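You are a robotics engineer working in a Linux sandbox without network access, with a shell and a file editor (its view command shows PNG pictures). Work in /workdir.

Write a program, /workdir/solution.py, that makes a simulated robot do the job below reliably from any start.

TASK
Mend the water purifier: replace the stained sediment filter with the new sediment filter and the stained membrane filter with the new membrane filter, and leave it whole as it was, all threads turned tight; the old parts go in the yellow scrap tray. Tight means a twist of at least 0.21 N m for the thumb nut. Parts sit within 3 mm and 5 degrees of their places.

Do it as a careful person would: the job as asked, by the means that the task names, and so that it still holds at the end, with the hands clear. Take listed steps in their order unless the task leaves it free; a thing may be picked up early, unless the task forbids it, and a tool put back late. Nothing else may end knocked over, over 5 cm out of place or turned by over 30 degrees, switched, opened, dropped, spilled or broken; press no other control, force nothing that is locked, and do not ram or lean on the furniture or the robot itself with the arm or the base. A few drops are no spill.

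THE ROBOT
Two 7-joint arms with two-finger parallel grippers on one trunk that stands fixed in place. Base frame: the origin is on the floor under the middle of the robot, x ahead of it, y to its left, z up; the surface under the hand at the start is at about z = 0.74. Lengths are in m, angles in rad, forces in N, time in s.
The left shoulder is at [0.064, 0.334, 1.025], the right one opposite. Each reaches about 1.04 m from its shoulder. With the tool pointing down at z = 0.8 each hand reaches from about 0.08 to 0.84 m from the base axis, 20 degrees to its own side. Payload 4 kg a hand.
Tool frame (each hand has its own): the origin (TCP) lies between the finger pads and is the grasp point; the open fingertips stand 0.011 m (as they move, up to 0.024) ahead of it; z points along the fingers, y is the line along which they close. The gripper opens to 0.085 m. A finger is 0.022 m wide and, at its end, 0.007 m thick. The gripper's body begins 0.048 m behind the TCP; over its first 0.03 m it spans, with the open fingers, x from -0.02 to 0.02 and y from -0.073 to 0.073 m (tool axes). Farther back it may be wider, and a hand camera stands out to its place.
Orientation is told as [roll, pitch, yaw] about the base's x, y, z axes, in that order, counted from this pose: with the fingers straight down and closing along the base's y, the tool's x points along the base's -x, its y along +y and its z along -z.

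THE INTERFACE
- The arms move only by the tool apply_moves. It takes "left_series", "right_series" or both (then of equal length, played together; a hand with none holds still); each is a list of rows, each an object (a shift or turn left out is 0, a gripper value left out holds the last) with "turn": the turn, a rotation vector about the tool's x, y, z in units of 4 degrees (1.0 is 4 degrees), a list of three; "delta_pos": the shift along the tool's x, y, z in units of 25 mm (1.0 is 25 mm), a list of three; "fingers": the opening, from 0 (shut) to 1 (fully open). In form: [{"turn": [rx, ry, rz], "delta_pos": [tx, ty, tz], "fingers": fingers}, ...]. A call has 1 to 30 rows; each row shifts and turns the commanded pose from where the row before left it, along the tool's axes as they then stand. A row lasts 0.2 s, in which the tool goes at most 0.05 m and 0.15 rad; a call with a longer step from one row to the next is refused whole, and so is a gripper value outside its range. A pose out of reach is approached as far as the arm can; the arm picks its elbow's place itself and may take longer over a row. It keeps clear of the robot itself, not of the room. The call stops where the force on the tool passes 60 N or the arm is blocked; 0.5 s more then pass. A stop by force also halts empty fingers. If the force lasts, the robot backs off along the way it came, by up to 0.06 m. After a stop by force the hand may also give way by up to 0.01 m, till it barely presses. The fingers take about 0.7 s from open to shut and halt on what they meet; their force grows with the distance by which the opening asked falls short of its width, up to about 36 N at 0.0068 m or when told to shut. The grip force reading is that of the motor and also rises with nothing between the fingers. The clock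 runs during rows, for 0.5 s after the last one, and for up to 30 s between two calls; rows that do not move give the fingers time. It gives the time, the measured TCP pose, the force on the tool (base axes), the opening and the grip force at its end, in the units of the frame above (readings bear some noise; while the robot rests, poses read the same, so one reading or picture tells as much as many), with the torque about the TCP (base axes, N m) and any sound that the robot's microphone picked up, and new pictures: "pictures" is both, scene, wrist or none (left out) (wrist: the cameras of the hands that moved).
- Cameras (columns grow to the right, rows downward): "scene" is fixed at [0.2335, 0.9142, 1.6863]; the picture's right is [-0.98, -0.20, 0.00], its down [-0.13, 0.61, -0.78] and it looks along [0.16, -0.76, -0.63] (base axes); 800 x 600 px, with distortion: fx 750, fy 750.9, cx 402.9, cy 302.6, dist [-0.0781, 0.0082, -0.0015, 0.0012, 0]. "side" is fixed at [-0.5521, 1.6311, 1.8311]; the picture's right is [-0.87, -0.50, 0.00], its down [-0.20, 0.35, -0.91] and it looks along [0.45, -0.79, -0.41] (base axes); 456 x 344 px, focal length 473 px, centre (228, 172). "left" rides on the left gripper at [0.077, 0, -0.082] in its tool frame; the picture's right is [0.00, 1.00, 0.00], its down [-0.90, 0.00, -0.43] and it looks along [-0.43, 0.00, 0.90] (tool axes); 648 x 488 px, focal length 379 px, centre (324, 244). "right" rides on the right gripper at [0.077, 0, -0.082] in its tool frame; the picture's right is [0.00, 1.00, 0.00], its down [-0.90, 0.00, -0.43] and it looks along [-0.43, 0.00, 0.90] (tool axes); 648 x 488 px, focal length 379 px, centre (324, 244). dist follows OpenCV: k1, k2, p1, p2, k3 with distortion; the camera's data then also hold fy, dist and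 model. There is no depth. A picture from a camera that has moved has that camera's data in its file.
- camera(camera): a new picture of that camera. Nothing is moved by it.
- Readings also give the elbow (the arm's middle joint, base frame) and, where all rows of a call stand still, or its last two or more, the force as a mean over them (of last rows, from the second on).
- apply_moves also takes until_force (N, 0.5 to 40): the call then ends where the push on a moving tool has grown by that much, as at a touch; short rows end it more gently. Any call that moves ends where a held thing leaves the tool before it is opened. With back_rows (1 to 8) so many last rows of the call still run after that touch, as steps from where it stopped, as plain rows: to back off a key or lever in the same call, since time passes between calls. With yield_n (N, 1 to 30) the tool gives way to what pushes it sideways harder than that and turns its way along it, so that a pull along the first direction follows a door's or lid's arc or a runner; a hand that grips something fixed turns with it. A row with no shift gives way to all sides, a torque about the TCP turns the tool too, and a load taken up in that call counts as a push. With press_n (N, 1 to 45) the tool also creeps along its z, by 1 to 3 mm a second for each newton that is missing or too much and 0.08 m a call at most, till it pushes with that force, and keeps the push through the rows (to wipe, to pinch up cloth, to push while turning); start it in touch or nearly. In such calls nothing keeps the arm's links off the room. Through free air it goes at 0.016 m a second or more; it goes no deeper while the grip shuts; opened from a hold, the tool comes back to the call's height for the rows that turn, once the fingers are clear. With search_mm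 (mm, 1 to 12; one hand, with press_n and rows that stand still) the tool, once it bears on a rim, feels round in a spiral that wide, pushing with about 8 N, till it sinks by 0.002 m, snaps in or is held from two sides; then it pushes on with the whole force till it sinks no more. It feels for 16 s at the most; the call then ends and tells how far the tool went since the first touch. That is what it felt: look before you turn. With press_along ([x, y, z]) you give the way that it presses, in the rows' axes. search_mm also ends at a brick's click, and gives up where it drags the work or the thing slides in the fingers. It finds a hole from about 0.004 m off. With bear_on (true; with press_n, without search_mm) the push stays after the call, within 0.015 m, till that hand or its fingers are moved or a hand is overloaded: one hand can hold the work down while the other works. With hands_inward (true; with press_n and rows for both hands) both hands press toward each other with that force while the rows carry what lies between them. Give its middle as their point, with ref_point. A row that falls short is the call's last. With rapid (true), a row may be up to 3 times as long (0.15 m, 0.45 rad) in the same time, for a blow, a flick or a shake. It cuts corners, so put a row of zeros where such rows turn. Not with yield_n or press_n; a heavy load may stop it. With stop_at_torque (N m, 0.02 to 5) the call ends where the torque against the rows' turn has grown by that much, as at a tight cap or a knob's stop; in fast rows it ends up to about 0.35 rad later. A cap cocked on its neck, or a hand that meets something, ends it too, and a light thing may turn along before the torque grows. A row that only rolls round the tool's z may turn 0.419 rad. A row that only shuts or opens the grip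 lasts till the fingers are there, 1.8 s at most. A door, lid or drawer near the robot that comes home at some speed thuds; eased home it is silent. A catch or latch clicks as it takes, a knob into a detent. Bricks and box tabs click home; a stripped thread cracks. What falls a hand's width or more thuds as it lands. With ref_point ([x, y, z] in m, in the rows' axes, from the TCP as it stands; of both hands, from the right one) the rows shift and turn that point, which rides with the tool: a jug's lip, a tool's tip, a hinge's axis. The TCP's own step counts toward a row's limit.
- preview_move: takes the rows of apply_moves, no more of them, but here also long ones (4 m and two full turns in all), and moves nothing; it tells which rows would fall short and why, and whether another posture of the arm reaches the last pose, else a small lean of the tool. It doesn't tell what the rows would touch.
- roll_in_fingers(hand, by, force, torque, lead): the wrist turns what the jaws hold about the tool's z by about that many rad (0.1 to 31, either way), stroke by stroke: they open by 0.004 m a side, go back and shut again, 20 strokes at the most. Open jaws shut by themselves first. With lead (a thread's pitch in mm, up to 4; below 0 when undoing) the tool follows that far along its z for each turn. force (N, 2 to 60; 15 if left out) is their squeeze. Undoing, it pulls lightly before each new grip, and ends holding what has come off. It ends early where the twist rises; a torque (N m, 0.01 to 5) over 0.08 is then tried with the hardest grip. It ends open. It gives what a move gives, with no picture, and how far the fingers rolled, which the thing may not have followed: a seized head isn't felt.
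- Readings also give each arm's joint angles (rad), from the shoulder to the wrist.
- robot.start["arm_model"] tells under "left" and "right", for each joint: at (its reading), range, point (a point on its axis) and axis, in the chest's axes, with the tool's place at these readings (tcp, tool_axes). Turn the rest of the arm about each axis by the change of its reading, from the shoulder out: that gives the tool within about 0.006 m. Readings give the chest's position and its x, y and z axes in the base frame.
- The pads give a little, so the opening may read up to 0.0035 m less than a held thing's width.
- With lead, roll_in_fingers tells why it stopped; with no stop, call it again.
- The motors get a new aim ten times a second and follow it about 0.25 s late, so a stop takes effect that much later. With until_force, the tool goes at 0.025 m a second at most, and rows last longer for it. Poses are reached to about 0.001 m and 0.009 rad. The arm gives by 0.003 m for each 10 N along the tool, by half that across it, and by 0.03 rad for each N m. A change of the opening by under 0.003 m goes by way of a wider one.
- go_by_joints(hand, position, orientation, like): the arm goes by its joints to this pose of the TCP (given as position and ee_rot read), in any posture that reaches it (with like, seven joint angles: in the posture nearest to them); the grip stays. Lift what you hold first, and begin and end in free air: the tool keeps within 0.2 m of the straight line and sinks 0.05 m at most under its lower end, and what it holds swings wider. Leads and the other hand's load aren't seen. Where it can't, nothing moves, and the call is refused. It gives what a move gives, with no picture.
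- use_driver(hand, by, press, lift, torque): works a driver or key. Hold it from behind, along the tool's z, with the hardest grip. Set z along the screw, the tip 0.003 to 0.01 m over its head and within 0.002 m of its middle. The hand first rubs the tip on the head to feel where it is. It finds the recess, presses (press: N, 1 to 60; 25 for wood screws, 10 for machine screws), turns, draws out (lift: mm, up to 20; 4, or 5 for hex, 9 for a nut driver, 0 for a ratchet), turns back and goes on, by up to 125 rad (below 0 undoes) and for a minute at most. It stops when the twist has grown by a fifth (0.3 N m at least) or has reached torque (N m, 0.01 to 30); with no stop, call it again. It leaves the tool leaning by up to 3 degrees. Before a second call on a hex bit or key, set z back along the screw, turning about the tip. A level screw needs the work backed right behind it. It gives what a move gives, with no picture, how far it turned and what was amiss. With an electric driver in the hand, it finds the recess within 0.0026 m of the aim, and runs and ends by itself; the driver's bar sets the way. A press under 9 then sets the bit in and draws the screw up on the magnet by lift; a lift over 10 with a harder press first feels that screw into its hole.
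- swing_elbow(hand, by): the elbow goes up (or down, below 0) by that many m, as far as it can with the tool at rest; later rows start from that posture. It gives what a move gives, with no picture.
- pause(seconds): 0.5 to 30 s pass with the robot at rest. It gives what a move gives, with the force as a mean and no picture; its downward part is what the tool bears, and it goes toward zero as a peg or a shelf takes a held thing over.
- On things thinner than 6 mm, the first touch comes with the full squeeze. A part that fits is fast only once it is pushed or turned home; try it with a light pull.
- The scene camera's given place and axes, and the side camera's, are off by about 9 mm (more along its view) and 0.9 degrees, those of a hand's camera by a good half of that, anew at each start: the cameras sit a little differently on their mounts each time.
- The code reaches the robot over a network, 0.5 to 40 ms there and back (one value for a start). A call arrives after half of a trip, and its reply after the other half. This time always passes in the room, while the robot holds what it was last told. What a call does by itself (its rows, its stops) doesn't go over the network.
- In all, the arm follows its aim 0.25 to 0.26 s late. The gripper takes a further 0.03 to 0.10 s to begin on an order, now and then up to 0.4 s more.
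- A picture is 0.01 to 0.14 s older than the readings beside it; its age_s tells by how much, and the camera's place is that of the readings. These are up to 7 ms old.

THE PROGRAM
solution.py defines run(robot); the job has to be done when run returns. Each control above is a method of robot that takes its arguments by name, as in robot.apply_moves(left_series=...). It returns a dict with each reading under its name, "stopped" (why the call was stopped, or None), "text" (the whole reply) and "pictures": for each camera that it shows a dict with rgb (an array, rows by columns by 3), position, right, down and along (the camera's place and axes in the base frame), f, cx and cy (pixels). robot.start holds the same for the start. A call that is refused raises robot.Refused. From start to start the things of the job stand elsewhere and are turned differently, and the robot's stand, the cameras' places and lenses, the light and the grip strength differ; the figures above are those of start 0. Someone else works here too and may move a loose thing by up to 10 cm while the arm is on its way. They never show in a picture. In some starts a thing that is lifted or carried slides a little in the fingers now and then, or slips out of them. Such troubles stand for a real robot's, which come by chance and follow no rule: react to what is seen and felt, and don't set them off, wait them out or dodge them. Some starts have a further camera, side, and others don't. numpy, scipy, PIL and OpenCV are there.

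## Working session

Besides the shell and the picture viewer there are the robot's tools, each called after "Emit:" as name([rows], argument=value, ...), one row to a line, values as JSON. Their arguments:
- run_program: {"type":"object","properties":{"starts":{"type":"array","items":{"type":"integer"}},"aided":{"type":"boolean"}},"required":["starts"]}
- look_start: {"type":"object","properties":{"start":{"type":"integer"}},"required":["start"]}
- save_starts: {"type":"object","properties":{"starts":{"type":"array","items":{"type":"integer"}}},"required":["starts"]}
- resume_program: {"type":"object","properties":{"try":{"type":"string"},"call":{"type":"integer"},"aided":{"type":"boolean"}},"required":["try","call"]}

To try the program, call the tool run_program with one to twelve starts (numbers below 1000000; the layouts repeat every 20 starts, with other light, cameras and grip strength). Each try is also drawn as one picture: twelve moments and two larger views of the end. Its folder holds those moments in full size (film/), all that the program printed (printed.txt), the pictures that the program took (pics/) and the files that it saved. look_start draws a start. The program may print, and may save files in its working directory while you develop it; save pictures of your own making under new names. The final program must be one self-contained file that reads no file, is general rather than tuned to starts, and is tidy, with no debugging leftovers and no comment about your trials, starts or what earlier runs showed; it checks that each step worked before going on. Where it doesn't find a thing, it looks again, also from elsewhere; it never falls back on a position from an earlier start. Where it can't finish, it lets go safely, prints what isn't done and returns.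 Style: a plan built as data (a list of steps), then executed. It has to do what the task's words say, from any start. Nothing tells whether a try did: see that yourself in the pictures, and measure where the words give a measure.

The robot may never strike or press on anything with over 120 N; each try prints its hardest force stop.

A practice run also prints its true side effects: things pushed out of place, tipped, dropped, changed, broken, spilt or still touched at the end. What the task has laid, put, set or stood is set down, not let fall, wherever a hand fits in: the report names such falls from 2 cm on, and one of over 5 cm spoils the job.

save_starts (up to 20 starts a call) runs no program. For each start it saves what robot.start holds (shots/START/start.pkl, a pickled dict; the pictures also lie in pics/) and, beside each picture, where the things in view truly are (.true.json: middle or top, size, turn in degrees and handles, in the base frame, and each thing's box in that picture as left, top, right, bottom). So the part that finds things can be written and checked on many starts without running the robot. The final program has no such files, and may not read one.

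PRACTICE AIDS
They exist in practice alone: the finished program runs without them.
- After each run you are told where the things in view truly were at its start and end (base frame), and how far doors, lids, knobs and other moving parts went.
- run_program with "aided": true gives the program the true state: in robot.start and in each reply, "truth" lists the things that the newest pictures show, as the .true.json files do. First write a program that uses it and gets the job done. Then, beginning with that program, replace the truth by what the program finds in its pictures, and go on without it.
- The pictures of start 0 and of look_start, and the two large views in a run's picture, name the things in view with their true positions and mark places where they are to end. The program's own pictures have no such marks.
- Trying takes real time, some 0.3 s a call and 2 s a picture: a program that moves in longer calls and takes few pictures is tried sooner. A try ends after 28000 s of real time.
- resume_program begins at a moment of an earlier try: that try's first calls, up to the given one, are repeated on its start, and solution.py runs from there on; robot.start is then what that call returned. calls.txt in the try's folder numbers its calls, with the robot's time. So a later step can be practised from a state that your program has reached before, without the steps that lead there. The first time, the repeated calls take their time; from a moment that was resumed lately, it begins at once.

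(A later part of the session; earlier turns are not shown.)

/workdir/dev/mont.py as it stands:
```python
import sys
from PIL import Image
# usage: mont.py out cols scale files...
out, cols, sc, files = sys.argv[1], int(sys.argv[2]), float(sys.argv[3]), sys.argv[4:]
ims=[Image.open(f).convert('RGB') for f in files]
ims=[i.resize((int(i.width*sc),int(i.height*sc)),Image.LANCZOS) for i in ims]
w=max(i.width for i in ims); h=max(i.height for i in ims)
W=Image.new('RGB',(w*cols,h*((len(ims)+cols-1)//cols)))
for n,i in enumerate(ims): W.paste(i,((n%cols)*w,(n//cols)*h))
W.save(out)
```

View /tmp/m1.png

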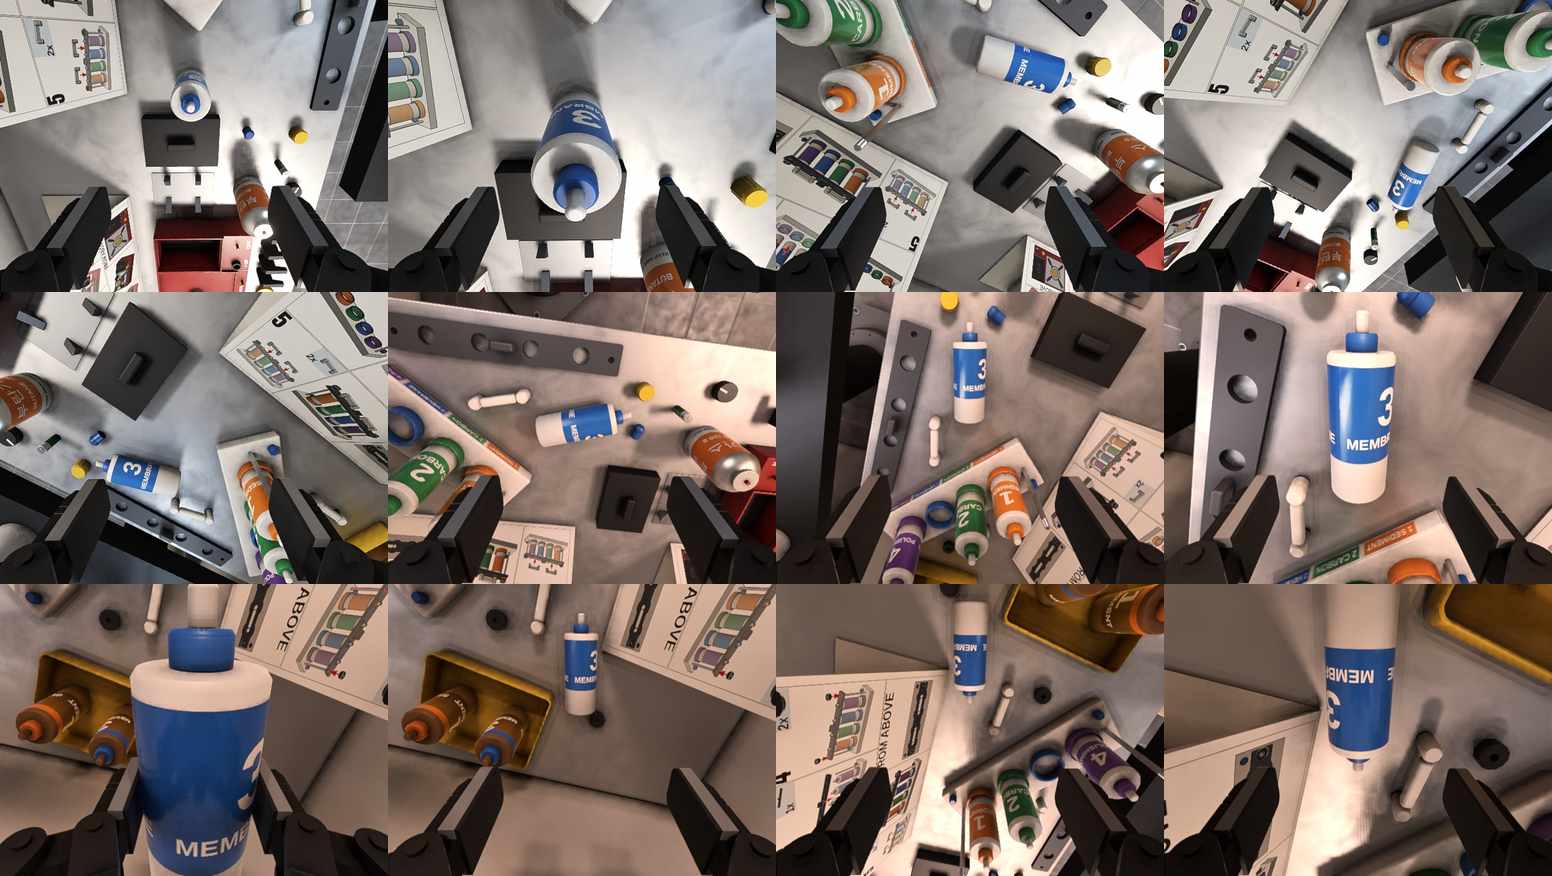

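View /tmp/m2.png

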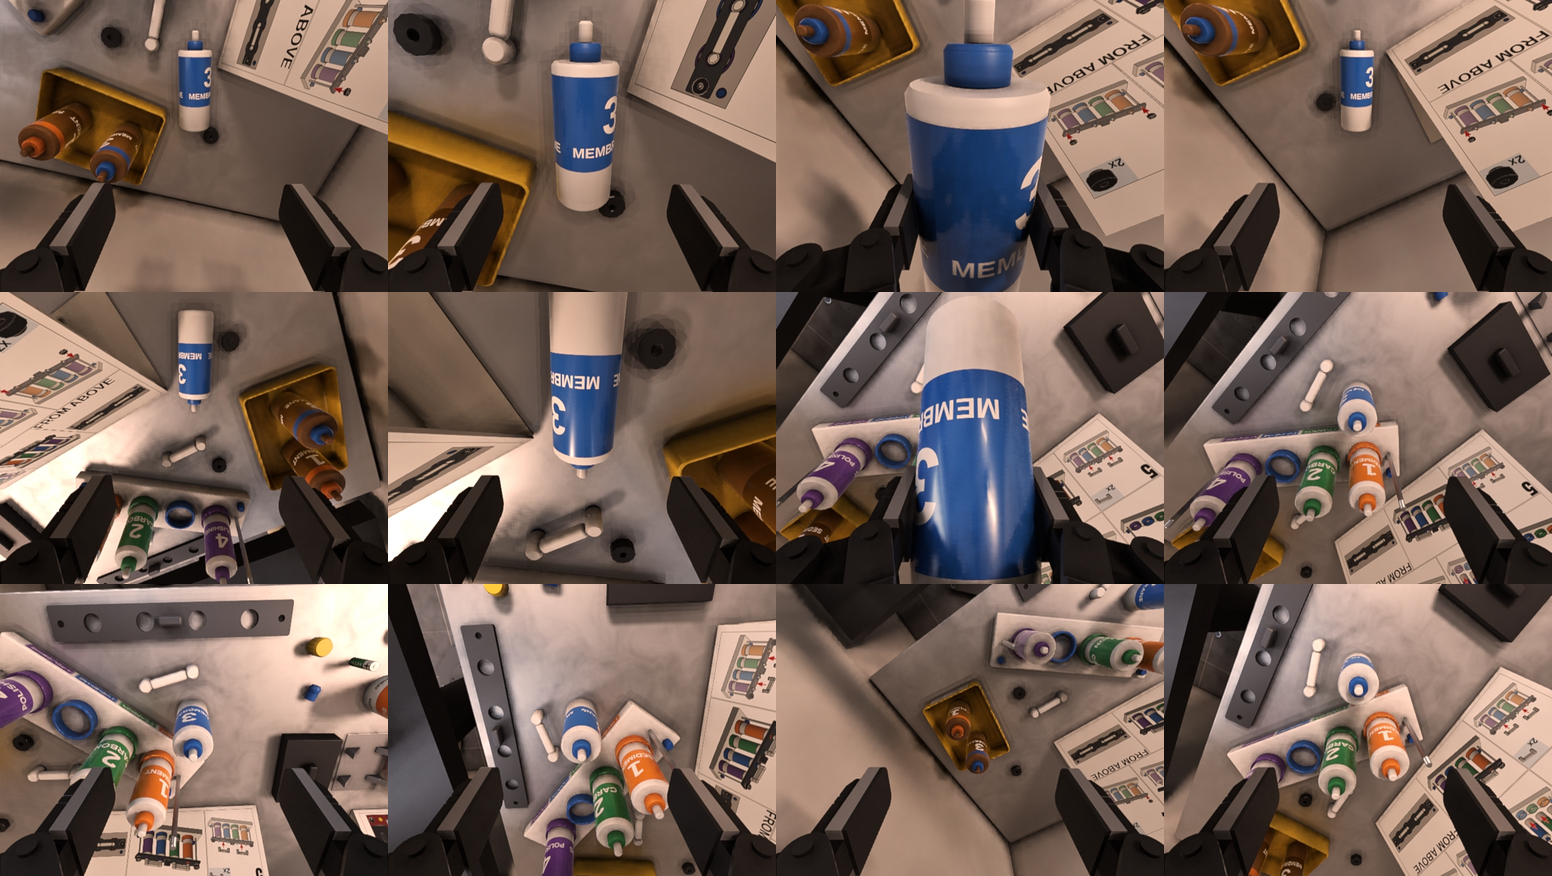

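```bash
cd /workdir/runs/050_start183/pics; ls | grep png | sort -n | tr '\n' ' '
```

```text
000_left.png 000_right.png 000_scene.png 000_side.png 008_right.png 013_right.png 016_right.png 020_right.png 023_right.png 027_right.png 031_right.png 035_right.png 040_right.png 044_right.png 054_right.png 063_right.png 068_right.png 071_right.png 082_right.png 091_right.png 096_right.png 099_right.png 177_right.png 185_right.png 188_right.png 192_right.png 198_right.png 201_right.png 283_right.png 291_right.png 296_right.png 299_right.png 307_right.png 314_right.png 320_right.png 323_right.png 332_right.png 340_right.png 345_right.png 349_right.png 358_right.png 362_right.png 396_right.png 403_right.png 408_right.png 426_right.png 429_right.png 437_right.png 445_right.png 450_right.png 454_right.png 462_right.png 467_right.png 494_right.png 498_right.png 505_right.png 529_right.png 533_right.png 541_right.png 546_right.png 617_right.png 621_right.png 629_right.png 633_right.png 694_right.png 697_right.png 714_right.png 717_right.png 753_right.png 756_right.png 776_right.png 780_right.png 789_right.png 793_right.png 812_right.png 816_right.png 824_right.png 828_right.png 
```

```bash
cd /workdir/runs/050_start183/pics; python3 /workdir/dev/mont.py /tmp/m1.png 4 0.6 345_right.png 349_right.png 358_right.png 362_right.png 396_right.png 403_right.png 408_right.png 426_right.png; grep camera ../calls.txt | sed -n 39,47p | tr '\n' ' '
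```

```text
351 658.3 s camera 358 676.0 s camera 362 684.6 s camera 379 716.5 s camera 382 724.1 s camera 390 737.5 s camera 397 753.9 s camera 402 761.4 s camera 406 770.7 s camera 
```

View /tmp/m1.png

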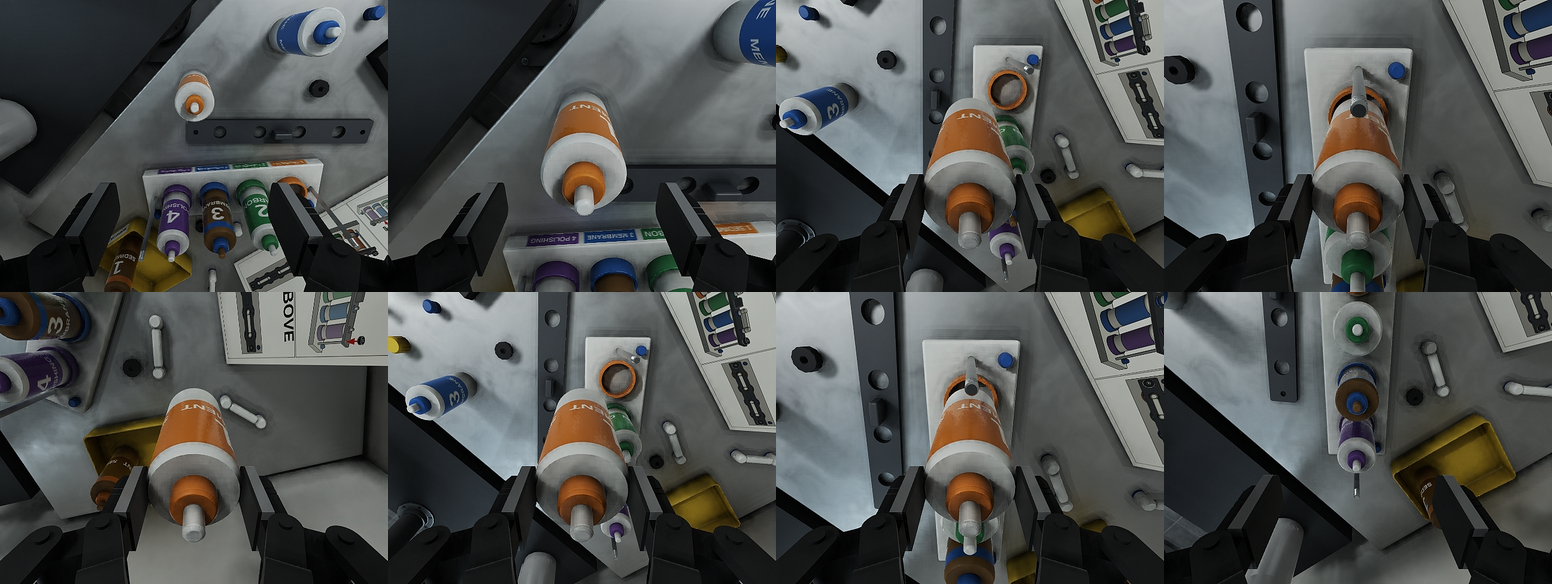

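```bash
cd /workdir/runs/050_start184/pics; ls | grep png | sort -n | sed -n 38,46p | tr '\n' ' '; f=$(ls | grep png | sort -n | sed -n 42,43p); python3 /workdir/dev/mont.py /tmp/m1.png 3 0.7 $f ../../050_start183/pics/358_right.png
```

```text
341_right.png 349_right.png 354_right.png 371_right.png 374_right.png 383_right.png 391_right.png 396_right.png 400_right.png 
```

View /tmp/m1.png

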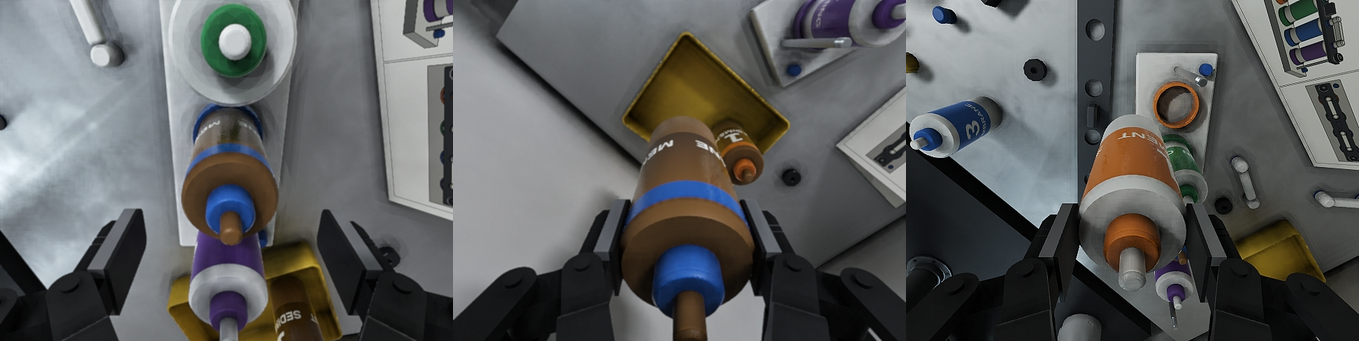

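```bash
cd /workdir; cmp solution.py runs/050_start187/solution.py && cmp solution.py runs/049_start164/solution.py && echo same; grep -nE "open\(|pickle|truth|import os|\.json|sleep|TODO|debug|trial|start [0-9]|run [0-9]" solution.py; grep -n "print(" solution.py; grep -n "^import\|^from" solution.py; awk 'length>120' solution.py | wc -l; tail -qn1 runs/049_start*/printed.txt runs/050_start*/printed.txt | sort | uniq -c; grep -h slipped runs/049_start*/printed.txt runs/050_start*/printed.txt
```

```text
same
973:def footprint(kind):
1170:        outline = transform(stance, np.insert(footprint(thing.kind), 2, 0.008, axis=1))
1193:        gap = np.array([lookup(floor, places, turned(footprint(thing.kind), yaw)) for yaw in YAWS])
1713:                print(f'{step.__name__}: {trouble}')
1747:            print('Not done:', '; '.join(' '.join(map(str, [step.__name__, *rest])) for step, *rest in PLAN[index:]))
1749:    print('The purifier is mended.')
6:from dataclasses import dataclass, field, replace
8:import cv2
9:import numpy as np
10:from scipy import ndimage
11:from scipy.optimize import least_squares
12:from scipy.spatial.transform import Rotation
0
     24 The purifier is mended.
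lay_aside: the first nut slipped out of the fingers
put_in: the second pipe slipped out of the fingers
put_in: the second pipe slipped out of the fingers
put_in: the new membrane filter slipped out of the fingers
lay_aside: the first nut slipped out of the fingers
```

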